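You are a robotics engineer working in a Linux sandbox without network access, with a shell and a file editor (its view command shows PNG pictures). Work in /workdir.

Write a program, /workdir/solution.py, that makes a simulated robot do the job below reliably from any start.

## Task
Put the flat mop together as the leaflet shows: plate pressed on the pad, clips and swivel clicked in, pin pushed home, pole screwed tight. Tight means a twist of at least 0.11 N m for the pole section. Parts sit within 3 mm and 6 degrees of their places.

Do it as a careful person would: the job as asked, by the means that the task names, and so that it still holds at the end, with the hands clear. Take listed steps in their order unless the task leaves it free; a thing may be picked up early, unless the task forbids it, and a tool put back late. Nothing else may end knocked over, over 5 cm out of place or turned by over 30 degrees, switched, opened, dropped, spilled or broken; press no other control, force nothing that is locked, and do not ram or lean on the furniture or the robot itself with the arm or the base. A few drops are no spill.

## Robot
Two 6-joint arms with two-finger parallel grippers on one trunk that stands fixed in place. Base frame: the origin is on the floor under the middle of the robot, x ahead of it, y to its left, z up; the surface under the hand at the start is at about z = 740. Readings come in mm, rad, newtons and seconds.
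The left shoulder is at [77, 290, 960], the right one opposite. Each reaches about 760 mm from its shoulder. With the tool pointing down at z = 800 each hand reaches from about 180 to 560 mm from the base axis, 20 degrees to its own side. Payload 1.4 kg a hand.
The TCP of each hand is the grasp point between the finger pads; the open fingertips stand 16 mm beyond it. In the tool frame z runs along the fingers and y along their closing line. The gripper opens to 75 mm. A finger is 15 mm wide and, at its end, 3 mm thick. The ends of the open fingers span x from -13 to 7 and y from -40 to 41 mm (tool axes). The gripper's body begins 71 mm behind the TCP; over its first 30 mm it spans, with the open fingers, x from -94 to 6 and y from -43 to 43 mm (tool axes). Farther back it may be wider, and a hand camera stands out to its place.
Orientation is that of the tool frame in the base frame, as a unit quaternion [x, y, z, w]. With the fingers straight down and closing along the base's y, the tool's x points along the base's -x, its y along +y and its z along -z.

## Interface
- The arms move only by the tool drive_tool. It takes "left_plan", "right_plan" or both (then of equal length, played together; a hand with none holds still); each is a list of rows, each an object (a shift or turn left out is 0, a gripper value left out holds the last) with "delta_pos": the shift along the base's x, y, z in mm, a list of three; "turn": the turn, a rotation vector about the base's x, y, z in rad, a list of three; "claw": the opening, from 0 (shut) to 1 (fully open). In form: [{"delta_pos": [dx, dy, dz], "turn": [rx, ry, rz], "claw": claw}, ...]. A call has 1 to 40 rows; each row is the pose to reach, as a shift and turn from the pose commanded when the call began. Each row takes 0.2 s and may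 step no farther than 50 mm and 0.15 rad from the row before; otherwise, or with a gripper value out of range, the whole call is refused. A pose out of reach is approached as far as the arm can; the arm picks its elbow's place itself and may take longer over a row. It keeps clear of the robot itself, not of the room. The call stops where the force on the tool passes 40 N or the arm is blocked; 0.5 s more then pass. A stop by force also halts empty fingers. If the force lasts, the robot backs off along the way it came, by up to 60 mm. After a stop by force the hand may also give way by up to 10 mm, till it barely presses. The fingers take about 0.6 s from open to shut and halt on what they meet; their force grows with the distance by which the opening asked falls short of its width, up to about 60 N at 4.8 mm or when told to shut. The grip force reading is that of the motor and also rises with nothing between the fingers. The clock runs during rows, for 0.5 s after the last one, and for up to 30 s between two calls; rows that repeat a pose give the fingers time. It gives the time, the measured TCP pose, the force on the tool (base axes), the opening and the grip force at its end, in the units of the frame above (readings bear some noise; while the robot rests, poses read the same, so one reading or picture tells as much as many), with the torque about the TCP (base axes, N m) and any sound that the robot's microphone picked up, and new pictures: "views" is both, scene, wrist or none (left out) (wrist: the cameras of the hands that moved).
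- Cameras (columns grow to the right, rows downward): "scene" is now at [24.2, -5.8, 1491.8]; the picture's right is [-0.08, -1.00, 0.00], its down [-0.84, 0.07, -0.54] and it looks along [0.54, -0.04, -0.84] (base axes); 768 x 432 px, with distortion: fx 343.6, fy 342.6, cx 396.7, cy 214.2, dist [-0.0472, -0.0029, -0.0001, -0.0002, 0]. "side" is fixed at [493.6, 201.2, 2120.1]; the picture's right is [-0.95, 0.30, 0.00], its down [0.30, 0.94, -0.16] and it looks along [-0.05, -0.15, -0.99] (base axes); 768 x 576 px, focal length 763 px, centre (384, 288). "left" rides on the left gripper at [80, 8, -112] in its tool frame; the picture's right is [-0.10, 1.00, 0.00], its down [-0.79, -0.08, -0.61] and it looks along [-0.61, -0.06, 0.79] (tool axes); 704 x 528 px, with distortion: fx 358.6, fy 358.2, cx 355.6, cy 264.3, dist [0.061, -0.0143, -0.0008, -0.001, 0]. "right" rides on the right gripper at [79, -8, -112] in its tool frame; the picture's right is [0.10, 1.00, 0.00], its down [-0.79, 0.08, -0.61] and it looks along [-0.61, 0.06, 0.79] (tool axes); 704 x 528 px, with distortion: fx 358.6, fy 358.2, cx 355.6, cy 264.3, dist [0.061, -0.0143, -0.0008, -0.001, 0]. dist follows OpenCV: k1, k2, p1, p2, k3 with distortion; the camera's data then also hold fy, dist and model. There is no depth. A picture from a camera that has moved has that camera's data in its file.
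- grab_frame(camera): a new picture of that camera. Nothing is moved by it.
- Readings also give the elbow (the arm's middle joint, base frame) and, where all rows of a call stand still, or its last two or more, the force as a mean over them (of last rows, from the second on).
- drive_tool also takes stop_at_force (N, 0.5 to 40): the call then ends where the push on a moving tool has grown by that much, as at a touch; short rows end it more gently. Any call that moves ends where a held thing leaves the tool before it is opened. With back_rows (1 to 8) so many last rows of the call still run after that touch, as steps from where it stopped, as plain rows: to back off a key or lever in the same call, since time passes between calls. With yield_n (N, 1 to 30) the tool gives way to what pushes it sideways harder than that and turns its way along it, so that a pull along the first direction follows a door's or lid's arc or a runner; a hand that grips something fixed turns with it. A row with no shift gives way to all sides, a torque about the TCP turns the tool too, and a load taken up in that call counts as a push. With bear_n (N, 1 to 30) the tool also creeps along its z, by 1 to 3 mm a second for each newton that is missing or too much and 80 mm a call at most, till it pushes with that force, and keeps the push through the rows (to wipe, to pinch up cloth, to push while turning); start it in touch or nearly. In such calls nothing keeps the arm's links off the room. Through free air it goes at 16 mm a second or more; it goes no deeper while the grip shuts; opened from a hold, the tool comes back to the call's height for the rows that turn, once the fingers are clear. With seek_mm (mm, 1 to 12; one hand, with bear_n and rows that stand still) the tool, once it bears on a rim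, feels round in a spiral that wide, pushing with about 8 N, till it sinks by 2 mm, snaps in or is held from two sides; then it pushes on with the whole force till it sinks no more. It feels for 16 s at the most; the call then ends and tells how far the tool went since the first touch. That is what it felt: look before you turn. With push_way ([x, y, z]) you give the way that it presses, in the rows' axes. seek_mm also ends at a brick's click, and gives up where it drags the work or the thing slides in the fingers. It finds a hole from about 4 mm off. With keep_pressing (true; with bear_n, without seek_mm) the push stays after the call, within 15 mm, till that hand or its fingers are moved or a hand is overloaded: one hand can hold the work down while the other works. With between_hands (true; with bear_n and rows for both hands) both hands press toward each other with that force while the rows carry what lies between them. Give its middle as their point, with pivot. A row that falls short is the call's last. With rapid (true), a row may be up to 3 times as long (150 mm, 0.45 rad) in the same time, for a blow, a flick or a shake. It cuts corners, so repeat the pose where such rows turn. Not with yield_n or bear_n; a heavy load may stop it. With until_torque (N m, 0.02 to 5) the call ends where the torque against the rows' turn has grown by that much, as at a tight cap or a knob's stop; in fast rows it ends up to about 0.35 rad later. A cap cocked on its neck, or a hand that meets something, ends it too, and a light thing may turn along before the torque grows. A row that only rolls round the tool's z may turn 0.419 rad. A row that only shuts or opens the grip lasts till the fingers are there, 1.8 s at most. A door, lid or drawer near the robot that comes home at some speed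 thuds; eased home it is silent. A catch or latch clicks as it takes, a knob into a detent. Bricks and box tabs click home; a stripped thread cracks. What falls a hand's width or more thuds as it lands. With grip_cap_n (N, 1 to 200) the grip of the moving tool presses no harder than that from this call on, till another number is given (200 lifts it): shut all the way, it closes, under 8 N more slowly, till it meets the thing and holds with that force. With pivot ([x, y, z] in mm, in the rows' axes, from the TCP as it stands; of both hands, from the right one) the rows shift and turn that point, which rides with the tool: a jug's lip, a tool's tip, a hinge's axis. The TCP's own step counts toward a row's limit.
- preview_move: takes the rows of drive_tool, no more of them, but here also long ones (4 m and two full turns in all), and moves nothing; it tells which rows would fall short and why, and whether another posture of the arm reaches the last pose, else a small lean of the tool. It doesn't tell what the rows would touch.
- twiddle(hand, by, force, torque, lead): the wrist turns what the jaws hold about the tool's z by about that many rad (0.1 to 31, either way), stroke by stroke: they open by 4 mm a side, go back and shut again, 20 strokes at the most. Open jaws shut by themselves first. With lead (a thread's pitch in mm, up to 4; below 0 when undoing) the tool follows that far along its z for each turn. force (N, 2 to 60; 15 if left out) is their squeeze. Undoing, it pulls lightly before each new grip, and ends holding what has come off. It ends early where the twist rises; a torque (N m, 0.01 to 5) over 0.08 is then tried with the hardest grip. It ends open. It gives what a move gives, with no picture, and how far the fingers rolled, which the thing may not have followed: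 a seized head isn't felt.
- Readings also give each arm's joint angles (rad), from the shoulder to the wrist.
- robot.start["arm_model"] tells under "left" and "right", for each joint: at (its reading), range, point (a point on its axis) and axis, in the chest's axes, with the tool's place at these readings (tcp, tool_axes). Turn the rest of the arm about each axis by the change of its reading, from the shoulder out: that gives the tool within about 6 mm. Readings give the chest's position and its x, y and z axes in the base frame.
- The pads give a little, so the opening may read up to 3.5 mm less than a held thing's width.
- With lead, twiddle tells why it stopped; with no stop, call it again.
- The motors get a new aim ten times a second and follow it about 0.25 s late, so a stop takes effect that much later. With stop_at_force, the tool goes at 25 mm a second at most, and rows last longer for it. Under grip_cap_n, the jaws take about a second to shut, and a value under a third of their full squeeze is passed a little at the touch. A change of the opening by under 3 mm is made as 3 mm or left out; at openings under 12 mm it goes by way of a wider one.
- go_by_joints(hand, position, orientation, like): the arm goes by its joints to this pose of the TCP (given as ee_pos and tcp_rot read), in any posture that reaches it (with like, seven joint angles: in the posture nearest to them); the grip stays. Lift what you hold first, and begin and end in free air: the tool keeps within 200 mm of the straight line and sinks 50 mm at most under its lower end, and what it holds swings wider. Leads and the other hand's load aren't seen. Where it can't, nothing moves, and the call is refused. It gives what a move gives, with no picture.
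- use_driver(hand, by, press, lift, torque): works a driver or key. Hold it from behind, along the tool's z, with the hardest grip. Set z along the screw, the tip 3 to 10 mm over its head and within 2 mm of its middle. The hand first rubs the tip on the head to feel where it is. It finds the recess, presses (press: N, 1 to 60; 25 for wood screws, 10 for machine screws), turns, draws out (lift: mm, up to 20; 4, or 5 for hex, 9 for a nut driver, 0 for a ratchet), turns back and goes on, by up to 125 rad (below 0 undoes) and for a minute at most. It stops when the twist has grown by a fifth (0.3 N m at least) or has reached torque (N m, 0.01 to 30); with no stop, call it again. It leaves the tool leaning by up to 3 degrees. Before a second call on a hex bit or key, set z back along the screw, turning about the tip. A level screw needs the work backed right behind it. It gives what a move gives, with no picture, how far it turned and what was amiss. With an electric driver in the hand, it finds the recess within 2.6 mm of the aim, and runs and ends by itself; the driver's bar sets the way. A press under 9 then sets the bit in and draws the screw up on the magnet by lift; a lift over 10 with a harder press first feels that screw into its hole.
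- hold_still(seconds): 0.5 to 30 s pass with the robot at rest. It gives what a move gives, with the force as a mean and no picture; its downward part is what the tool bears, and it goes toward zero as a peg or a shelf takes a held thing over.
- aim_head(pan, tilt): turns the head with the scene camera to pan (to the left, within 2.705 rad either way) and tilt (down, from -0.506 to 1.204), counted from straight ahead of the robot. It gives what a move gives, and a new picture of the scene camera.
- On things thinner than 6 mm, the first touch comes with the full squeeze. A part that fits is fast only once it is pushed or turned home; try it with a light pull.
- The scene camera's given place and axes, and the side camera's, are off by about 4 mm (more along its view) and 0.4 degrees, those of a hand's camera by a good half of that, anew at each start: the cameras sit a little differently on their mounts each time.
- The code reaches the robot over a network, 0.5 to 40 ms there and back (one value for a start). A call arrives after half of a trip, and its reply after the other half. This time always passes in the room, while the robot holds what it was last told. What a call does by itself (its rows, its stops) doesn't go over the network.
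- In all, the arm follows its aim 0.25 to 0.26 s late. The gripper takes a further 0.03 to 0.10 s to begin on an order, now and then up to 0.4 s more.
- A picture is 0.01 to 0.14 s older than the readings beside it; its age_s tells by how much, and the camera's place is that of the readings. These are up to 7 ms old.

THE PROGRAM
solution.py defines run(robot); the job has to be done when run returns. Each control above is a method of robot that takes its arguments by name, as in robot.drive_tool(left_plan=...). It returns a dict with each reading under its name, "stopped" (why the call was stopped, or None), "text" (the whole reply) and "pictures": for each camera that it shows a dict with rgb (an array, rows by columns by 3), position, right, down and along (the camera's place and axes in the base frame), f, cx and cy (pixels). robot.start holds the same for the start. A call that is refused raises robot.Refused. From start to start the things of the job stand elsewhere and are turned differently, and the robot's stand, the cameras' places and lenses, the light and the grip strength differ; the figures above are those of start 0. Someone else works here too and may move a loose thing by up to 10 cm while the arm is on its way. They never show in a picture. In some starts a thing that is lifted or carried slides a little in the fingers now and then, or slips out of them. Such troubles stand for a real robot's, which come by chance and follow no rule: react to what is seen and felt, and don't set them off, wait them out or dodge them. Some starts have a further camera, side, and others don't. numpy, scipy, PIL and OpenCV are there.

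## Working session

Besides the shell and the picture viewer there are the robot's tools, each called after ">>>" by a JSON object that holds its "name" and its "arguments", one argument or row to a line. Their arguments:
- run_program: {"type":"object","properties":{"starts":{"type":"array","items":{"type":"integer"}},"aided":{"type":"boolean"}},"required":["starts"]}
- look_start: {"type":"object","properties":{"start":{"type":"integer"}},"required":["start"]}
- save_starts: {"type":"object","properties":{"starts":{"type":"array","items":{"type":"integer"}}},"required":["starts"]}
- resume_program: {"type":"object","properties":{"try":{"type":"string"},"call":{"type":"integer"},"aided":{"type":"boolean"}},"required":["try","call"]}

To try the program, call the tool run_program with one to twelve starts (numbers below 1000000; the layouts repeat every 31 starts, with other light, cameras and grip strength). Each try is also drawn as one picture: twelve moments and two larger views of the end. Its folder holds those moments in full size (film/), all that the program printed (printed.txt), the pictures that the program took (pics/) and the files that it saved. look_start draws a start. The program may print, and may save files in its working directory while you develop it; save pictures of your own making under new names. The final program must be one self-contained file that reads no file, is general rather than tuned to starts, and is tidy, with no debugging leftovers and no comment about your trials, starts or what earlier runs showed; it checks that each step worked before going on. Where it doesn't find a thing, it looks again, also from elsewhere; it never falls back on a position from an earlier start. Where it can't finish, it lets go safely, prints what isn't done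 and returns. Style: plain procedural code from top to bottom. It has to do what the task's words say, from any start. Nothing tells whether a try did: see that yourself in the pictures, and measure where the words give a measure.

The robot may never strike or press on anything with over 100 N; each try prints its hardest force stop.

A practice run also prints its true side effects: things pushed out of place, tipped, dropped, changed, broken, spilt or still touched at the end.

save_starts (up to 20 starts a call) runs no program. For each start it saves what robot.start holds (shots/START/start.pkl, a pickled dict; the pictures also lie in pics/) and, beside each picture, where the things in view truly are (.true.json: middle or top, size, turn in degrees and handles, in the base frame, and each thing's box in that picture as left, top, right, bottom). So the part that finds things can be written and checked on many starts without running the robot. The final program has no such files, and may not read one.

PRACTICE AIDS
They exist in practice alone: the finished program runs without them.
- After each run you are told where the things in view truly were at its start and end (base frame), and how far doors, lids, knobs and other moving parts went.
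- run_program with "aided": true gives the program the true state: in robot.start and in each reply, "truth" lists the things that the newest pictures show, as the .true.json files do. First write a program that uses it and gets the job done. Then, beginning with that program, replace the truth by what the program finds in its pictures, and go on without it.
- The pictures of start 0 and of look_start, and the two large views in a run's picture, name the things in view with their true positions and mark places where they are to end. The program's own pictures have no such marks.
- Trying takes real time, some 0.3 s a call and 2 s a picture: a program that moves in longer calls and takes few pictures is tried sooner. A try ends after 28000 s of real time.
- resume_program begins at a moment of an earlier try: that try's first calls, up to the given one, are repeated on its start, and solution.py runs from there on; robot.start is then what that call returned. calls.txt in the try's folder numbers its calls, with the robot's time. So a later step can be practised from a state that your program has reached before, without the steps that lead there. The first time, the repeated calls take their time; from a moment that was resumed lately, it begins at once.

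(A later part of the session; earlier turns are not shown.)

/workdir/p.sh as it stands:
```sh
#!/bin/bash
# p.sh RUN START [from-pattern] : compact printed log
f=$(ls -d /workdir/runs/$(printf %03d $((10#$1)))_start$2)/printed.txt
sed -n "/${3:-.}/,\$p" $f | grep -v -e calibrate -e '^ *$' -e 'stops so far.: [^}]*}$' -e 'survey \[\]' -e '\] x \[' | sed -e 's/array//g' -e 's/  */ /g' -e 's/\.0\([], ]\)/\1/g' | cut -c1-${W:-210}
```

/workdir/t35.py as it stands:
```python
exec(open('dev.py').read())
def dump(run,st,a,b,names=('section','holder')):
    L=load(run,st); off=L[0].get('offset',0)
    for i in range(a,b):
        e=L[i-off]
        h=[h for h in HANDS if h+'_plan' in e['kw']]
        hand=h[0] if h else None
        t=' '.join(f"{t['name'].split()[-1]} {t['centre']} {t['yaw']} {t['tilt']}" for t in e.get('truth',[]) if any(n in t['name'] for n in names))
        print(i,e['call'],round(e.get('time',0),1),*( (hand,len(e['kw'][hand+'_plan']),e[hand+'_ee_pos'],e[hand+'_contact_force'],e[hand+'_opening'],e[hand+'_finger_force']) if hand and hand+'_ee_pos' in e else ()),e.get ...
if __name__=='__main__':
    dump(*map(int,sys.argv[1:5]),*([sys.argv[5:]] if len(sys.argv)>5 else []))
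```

```bash
cd /workdir && W=170 ./p.sh 37 5 'STEP pin started' | grep -v -e stroke -e turn | sed -n 8,50p | cut -c1-190; python3 t35.py 37 5 326 347 plate pin | cut -c1-230
```

```text
[272 t=481] route 852 15 100 3
[274 t=488] load pin 0.58 7 [ 0.27 -0.14 0.13 0.01 -0.03 0.01]
[276 t=488] seat pin 0.58 0.65 [ 3.87 -52.19 -0.32 0.58 -0.06 0.11] <plate [406, 18, 761] -110 0> <pin [347, 36, 792] -110 1>
[276 t=488] hold 13.609784027740549 True 0.2846287019016092 74.32484809450312 [ 14. 61. 69. 60. 43. -34.]
[288 t=506] seat pin 0.76 0.65 [ -0.29 -45.75 1.81 -0.75 0.04 -0.05] <plate [406, 18, 761] -110 0> <pin [356, 37, 793] -110 1>
[292 t=512] went on [-28.18 10.29 0.57]
[294 t=512] seat pin 0.77 0.64 [ 0.32 -30.29 0.61 -0.39 -0.34 0.2 ] <plate [406, 18, 761] -110 0> <pin [370, 31, 792] -110 1>
[294 t=512] insert pin 0 30.3 0.7 [-2. 0.1 1.7]
[298 t=514] seat pin 0.78 0.63 [ 0.05 -29.9 0.37 -0.35 -0.25 0.02] <plate [406, 18, 761] -110 0> <pin [371, 31, 791] -110 0>
[298 t=514] press 4 [-2.9 1.5 0.3] [ 2.7 0. 18.6]
[302 t=516] seat pin 0.74 0.63 [ 0.01 -29.84 0.26 -0.28 -0.12 -0.3 ] <plate [406, 18, 761] -110 0> <pin [371, 31, 791] -110 0>
[302 t=516] press 6 [-4.9 1.7 -0.5] [ 3.8 -1.3 22.2]
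[306 t=518] seat pin 0.72 0.63 [ 0.26 -29.3 -0.04 0.03 -0.13 -0.13] <plate [406, 18, 761] -110 0> <pin [371, 31, 791] -110 0>
[306 t=518] press 8 [-6.5 3.2 -0.2] [ 4.4 -0.8 25.5]
[310 t=520] seat pin 0.75 0.63 [ 0.34 -29.18 -0.05 -0.02 -0.24 -0.21] <plate [406, 18, 761] -110 0> <pin [371, 31, 791] -110 0>
[310 t=520] press 10 [-10.3 2.9 -0.6] [ 6.3 -1.1 29.3]
[314 t=522] seat pin 0.71 0.64 [ 0.4 -28.47 -0.11 -0. -0.35 -0.28] <plate [406, 18, 761] -110 0> <pin [372, 30, 791] -110 0>
[314 t=522] press 12 [-10.7 2.9 -0.9] [ 6.8 -1.8 27.9]
[318 t=524] seat pin 0.72 0.64 [ 0.5 -27.84 -0.12 -0.09 -0.39 -0.49] <plate [406, 18, 761] -110 0> <pin [373, 30, 791] -110 0>
[318 t=524] press 14 [-11.9 4.6 -1. ] [ 7.6 -2.5 25.8]
[322 t=525] seat pin 0.65 0.64 [ 0.51 -24.36 -0.14 0.18 -0.16 -0.96] <plate [406, 18, 761] -110 0> <pin [377, 29, 791] -110 0>
[322 t=525] press 16 [-11.8 6. -1.1] [ 8.9 -2.8 26. ]
[326 t=527] seat pin 0.52 0.52 [ 5.72 -14.34 -1.2 1.8 1.59 -4.13] <plate [416, 12, 761] -106 0> <pin [392, 20, 791] -112 1>
[326 t=527] press 18 [-9.7 4.4 -5. ] [10.5 -3.5 22.5]
[330 t=529] seat pin 0.73 0.56 [ 3.62 -16.85 -0.06 -0.44 -1.04 -1.35] <plate [416, 12, 761] -106 0> <pin [393, 19, 791] -108 2>
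[334 t=534] seat pin 0.57 0.07 [ 7.7 -40.76 -0.91 0.15 -2.53 -1.16] <plate [390, 15, 761] -114 0> <pin [366, 23, 791] -108 4>
[336 t=536] TROUBLE the pin or the mop isn't where it should be
[342 t=548] route 852 15 100 2
[343 t=553] TROUBLE the right arm didn't get to its place
[346 t=558] TROUBLE the right arm didn't get to its place
[356 t=575] look round {'leaflet': 0.92, 'holder': 0.52, 'pole': 0.59, 'pin': 0.35} {'pin'}
[362 t=588] TROUBLE the mop isn't where it was seen
[367 t=597] look round {'leaflet': 0.92, 'holder': 0.52, 'pole': 0.58, 'pin': 0.35} {'pin', 'holder'}
[373 t=612] TROUBLE the mop isn't where it was seen
[378 t=620] look round {'leaflet': 0.92, 'holder': 0.52, 'pole': 0.59, 'pin': 0.35} {'pin', 'holder'}
[384 t=638] TROUBLE the mop isn't where it was seen
[389 t=647] look round {'leaflet': 0.92, 'holder': 0.51, 'pole': 0.59, 'pin': 0.35} {'pin', 'holder'}
[395 t=661] TROUBLE the mop isn't where it was seen
[400 t=670] look round {'leaflet': 0.92, 'holder': 0.54, 'pole': 0.58, 'pin': 0.35} {'pin', 'holder'}
[406 t=683] TROUBLE the mop isn't where it was seen
Not done: pin started, pin pushed home, pole stood in the socket, pole screwed tight
real time 665 cpu 40 calls 411 pictures 151
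326 grab_frame 0  plate [416.0, 12.0, 761.0] -106.0 0 pin [392.0, 20.0, 791.0] -112.0 1
327 preview_move 0  plate [416.0, 12.0, 761.0] -106.0 0 pin [392.0, 20.0, 791.0] -112.0 1
328 drive_tool 529.3 left 8 [426.0, 102.1, 772.9] [0.6, -0.1, 11.1] 0.0 44.7  plate [416.0, 12.0, 761.0] -106.0 0 pin [393.0, 19.0, 791.0] -108.0 2
329 grab_frame 0  plate [416.0, 12.0, 761.0] -106.0 0 pin [393.0, 19.0, 791.0] -108.0 2
330 grab_frame 0  plate [416.0, 12.0, 761.0] -106.0 0 pin [393.0, 19.0, 791.0] -108.0 2
331 preview_move 0  plate [416.0, 12.0, 761.0] -106.0 0 pin [393.0, 19.0, 791.0] -108.0 2
332 drive_tool 534.0 right 19 [350.5, 33.9, 804.7] [-2.3, -2.2, 1.5] 15.0 57.6  plate [390.0, 15.0, 761.0] -114.0 0 pin [366.0, 23.0, 791.0] -108.0 4
333 grab_frame 0  plate [390.0, 15.0, 761.0] -114.0 0 pin [366.0, 23.0, 791.0] -108.0 4
334 grab_frame 0  plate [390.0, 15.0, 761.0] -114.0 0 pin [366.0, 23.0, 791.0] -108.0 4
335 preview_move 0  plate [390.0, 15.0, 761.0] -114.0 0 pin [366.0, 23.0, 791.0] -108.0 4
336 drive_tool 535.6 right 4 [337.8, 39.4, 804.9] [3.1, -2.3, -2.8] 15.0 58.1  plate [380.0, 16.0, 761.0] -117.0 0 pin [356.0, 26.0, 791.0] -110.0 3
337 drive_tool 537.1 left 5 [413.8, 105.0, 776.2] [-1.1, -0.3, 0.6] 0.0 44.2  plate [376.0, 18.0, 761.0] -116.0 0 pin [352.0, 28.0, 791.0] -110.0 3
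338 drive_tool 538.3 left 3 [413.9, 104.9, 776.3] [-0.7, -0.3, 0.3] 0.0 44.4  plate [376.0, 18.0, 761.0] -116.0 0 pin [352.0, 28.0, 791.0] -110.0 3
339 drive_tool 540.0 left 6 [425.8, 130.9, 800.5] [-2.0, 0.6, -0.5] 0.0 44.4  plate [375.0, 19.0, 761.0] -116.0 0 pin [351.0, 28.0, 791.0] -110.0 3
340 drive_tool 541.1 right 3 [334.1, 40.4, 804.9] [0.5, 1.1, 0.3] 15.0 57.6  plate [375.0, 19.0, 761.0] -116.0 0 pin [351.0, 28.0, 791.0] -110.0 3
341 drive_tool 542.6 right 5 [326.6, 33.9, 820.1] [0.4, -0.3, -4.6] 15.0 58.2  plate [365.0, 12.0, 774.0] -115.0 2 pin [343.0, 22.0, 804.0] -109.0 5
342 drive_tool 547.8 left 23 [81.3, 577.7, 1130.5] [-0.2, -0.2, 1.2] 0.0 44.2  plate [365.0, 13.0, 774.0] -115.0 2 pin [343.0, 22.0, 805.0] -109.0 5
343 drive_tool 553.3 right 25 [392.8, -427.8, 809.1] [-4.0, 1.2, 10.7] 15.0 58.2  plate [444.0, -431.0, 781.0] -89.0 11 pin [413.0, -431.0, 806.0] -98.0 10
344 drive_tool 554.9 right 5 [393.7, -428.4, 810.3] [-0.8, 1.1, 2.4] 15.0 57.9  plate [444.0, -431.0, 781.0] -89.0 11 pin [414.0, -431.0, 806.0] -98.0 10
345 drive_tool 556.4 right 5 [375.6, -421.8, 824.5] [0.9, 0.7, -4.2] 15.0 57.8  plate [420.0, -424.0, 788.0] -91.0 5 pin [395.0, -424.0, 817.0] -98.0 6
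346 drive_tool 558.1 right 6 [389.6, -433.0, 807.4] [-2.1, -0.1, 7.5] 15.0 58.2  plate [438.0, -427.0, 779.0] -82.0 7 pin [411.0, -432.0, 806.0] -87.0 12
```

```bash
cd /workdir && grep -a -n -A22 'bear' runs/007_start2/printed.txt | cut -c1-260 | head -70; grep -n -B6 -A8 bear_n src/e3.py | cut -c1-200
```

```text
99:[78] bear t=100.0 left at [404.2 228.6 752.2] off [ 1.1 -1.  -3.8] [0.03 0.11 0.  ] F [-1.9, -0.5, 14.2] M [0.01, 0.06, -0.03] open 0.0 41.7 
100-time: 100.0
101-left_ee_pos: [404.2, 228.6, 752.2]
102-left_tcp_rot: [0.257, 0.966, 0.001, 0.004]
103-left_contact_force: [-1.9, -0.5, 14.2]
104-left_mean force: [-1.58, 0.13, 10.2]
105-left_wrist_torque: [0.01, 0.06, -0.03]
106-left_opening: 0.0
107-left_finger_force: 41.7
108-left_joint angles: [0.239, 0.742, 0.0, 1.766, 0.627, 1.571, -0.281]
109-left_elbow: [253.1, 253.1, 1155.0]
110-right_ee_pos: [304.8, -385.6, 983.3]
111-right_tcp_rot: [0.001, 1.0, -0.004, -0.004]
112-right_contact_force: [-0.3, -0.6, -0.1]
113-right_mean force: [-0.05, -0.01, -0.02]
114-right_wrist_torque: [0.04, -0.02, 0.01]
115-right_opening: 75.0
116-right_finger_force: 0.0
117-right_joint angles: [-0.283, 0.115, 0.0, 1.691, 1.34, 1.581, -0.281]
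118-right_elbow: [108.0, -314.0, 1222.0]
119-left joints allow a turn about the tool's z of: [1.745, -2.443]
120-chest position: [-0.1, -0.2, 960.0]
121-chest axes: [[1.0, 0.0, 0.0002], [0.0, 1.0, 0.0001], [-0.0002, -0.0001, 1.0]]
--
124:[80] bear t=103.4 left at [404.5 228.5 749.4] off [ 1.4 -1.1 -6.6] [0.24 0.89 0.  ] F [-1.5, -0.2, 23.2] M [-0.08, 0.05, -0.02] open 0.0 41.2 
125-time: 103.4
126-left_ee_pos: [404.5, 228.5, 749.4]
127-left_tcp_rot: [0.257, 0.966, 0.001, -0.003]
128-left_contact_force: [-1.5, -0.2, 23.2]
129-left_mean force: [-1.62, -0.18, 21.06]
130-left_still pressing with: 25
131-left_wrist_torque: [-0.08, 0.05, -0.02]
132-left_opening: 0.0
133-left_finger_force: 41.2
134-left_joint angles: [0.239, 0.761, 0.0, 1.747, 0.641, 1.573, -0.281]
135-left_elbow: [256.1, 251.9, 1151.0]
136-right_ee_pos: [304.8, -385.6, 983.3]
137-right_tcp_rot: [0.001, 1.0, -0.004, -0.004]
138-right_contact_force: [-0.7, 0.8, 0.2]
139-right_mean force: [0.2, 0.07, -0.21]
140-right_wrist_torque: [0.02, 0.01, 0.0]
141-right_opening: 75.0
142-right_finger_force: 0.0
143-right_joint angles: [-0.283, 0.115, 0.0, 1.691, 1.34, 1.581, -0.281]
144-right_elbow: [108.0, -314.0, 1222.0]
145-left joints allow a turn about the tool's z of: [1.745, -2.443]
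146-chest position: [-0.2, -0.3, 960.0]
20-            play(h, [fk(h, q + a * s) for s in (1.3, -1.2, 1.1, -1.0, 0.8, -0.6, 0.3, 0)]); report(h, f'dither {tgt}')
21-        S['tag'] = 'push'
22-        for z in (770, 760, 750, 745, 740, 735, 730, 720, 710, 700, 720, 740, 760, 790):
23-            r = goto(h, tool(h, (400, 230, z), -30), step=5, rest=2); report(h, f'push {z}')
24-        goto(h, tool(h, (400, 230, 775), -30), step=5, rest=2)
25-        r = play(h, [tool(h, (400, 230, z), -30) for z in range(772, 730, -3)], stop_at_force=4); report(h, 'touch'); print(r['text'])
26:        r = play(h, [S['cmd'][h]] * 10, bear_n=15); report(h, 'bear'); print(r['text'])
27-        r = play(h, [S['cmd'][h]] * 2); report(h, 'after'); 
28:        r = play(h, [S['cmd'][h]] * 10, bear_n=25, keep_pressing=True); report(h, 'bear'); print(r['text'])
29-        S['read'] = call('hold_still', seconds=2); report(h, 'hold')
30-        r = play(h, [shifted(S['cmd'][h], (0, 0, 30))] * 2); report(h, 'after'); 
31-    finally:
32-        finish()
```

```bash
cd /workdir && W=200 ./p.sh 37 9 'STEP pin started' | sed -n 1,22p | cut -c1-200; W=170 ./p.sh 37 9 'STEP mop laid' | sed -n 1,5p
```

```text
[223 t=413] STEP pin started
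[228 t=426] spot pin (0.96, 63, 0.65, ([-1.5 , -1.38, -0.59, 0.03, 0.15, 0.59]))
[228 t=426] plan pin right relay 16 tilts [20.15 20. ] [ 350. -285.82 747.8 ]
[230 t=430] spot pin (0.96, 54, 9, ([-0.64, -0.28, -0.19, -0.29, 0.08, -0.17]))
[232 t=433] spot pin (0.95, 58, 9, ([-0.69, 1.25, 0.24, -0.06, 0.05, 0.37]))
[233 t=436] at grasp [-1.24 0.29 0.46 0.02 0.3 0.21]
[236 t=439] load pin 0.62 26 [ 0.25 0.01 0.02 -0.04 -0.18 0.08]
[236 t=439] route 785 15 100 2
[238 t=443] load pin 0.5 21 [-0.13 0.22 0.13 -0.07 0.44 0.05]
[239 t=447] set down pin [-1.19 -0.55 -0.18 -0.28 -0.07 -0.13]
[242 t=450] spot pin (0.9, 51, 9, ([ 0.04, -0.16, -0.52, -0.16, -0.29, 0.02]))
[242 t=450] plan pin right final 16 tilts [19.84 20. ] [333.2 68.82 791.5 ]
[244 t=456] spot pin (0.96, 53, 9, ([-2.01, -0.52, -0.72, -0.12, -0.04, -0.37]))
[246 t=459] spot pin (0.97, 58, 9, ([ 0.24, 1.73, -0.18, -0.08, 0.32, 0.23]))
[247 t=463] at grasp [-0.63 -0.6 -0.35 0.06 0.22 -0.02]
[250 t=465] load pin 0.87 36 [ 0.05 0.07 1.36 -0.07 -1.2 0.16]
[250 t=465] route 852 15 100 2
[252 t=476] REPLY drive_tool None {'right hand out of reach, approached as far as the arm can': "row 6 (row 6: the arm would meet the robot's body; short by 18 mm and 0 rad)"}
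[252 t=476] TROUBLE row 6 (row 6: the arm would meet the robot's body; short by 18 mm and 0 rad)
[254 t=478] route 852 15 100 2
[261 t=497] adrift [-0.57 0.55 1.33 -0.88 -0.8 -1.78]
[262 t=498] afresh [-0.14 0.35 0.58 -0.39 -0.35 -0.44]
[67 t=128] STEP mop laid ready
[67 t=128] bench [360. 60. 749.] 69.90085100596043 3.342586051011914
[67 t=128] route 852 15 100 2
[69 t=132] load plate 0.77 178 [ 0.09 -0.05 -0.46 0.3 0.12 -0.26]
[70 t=136] set down plate [-1.52 -0.23 0.49 0.04 0.12 0.25]
```

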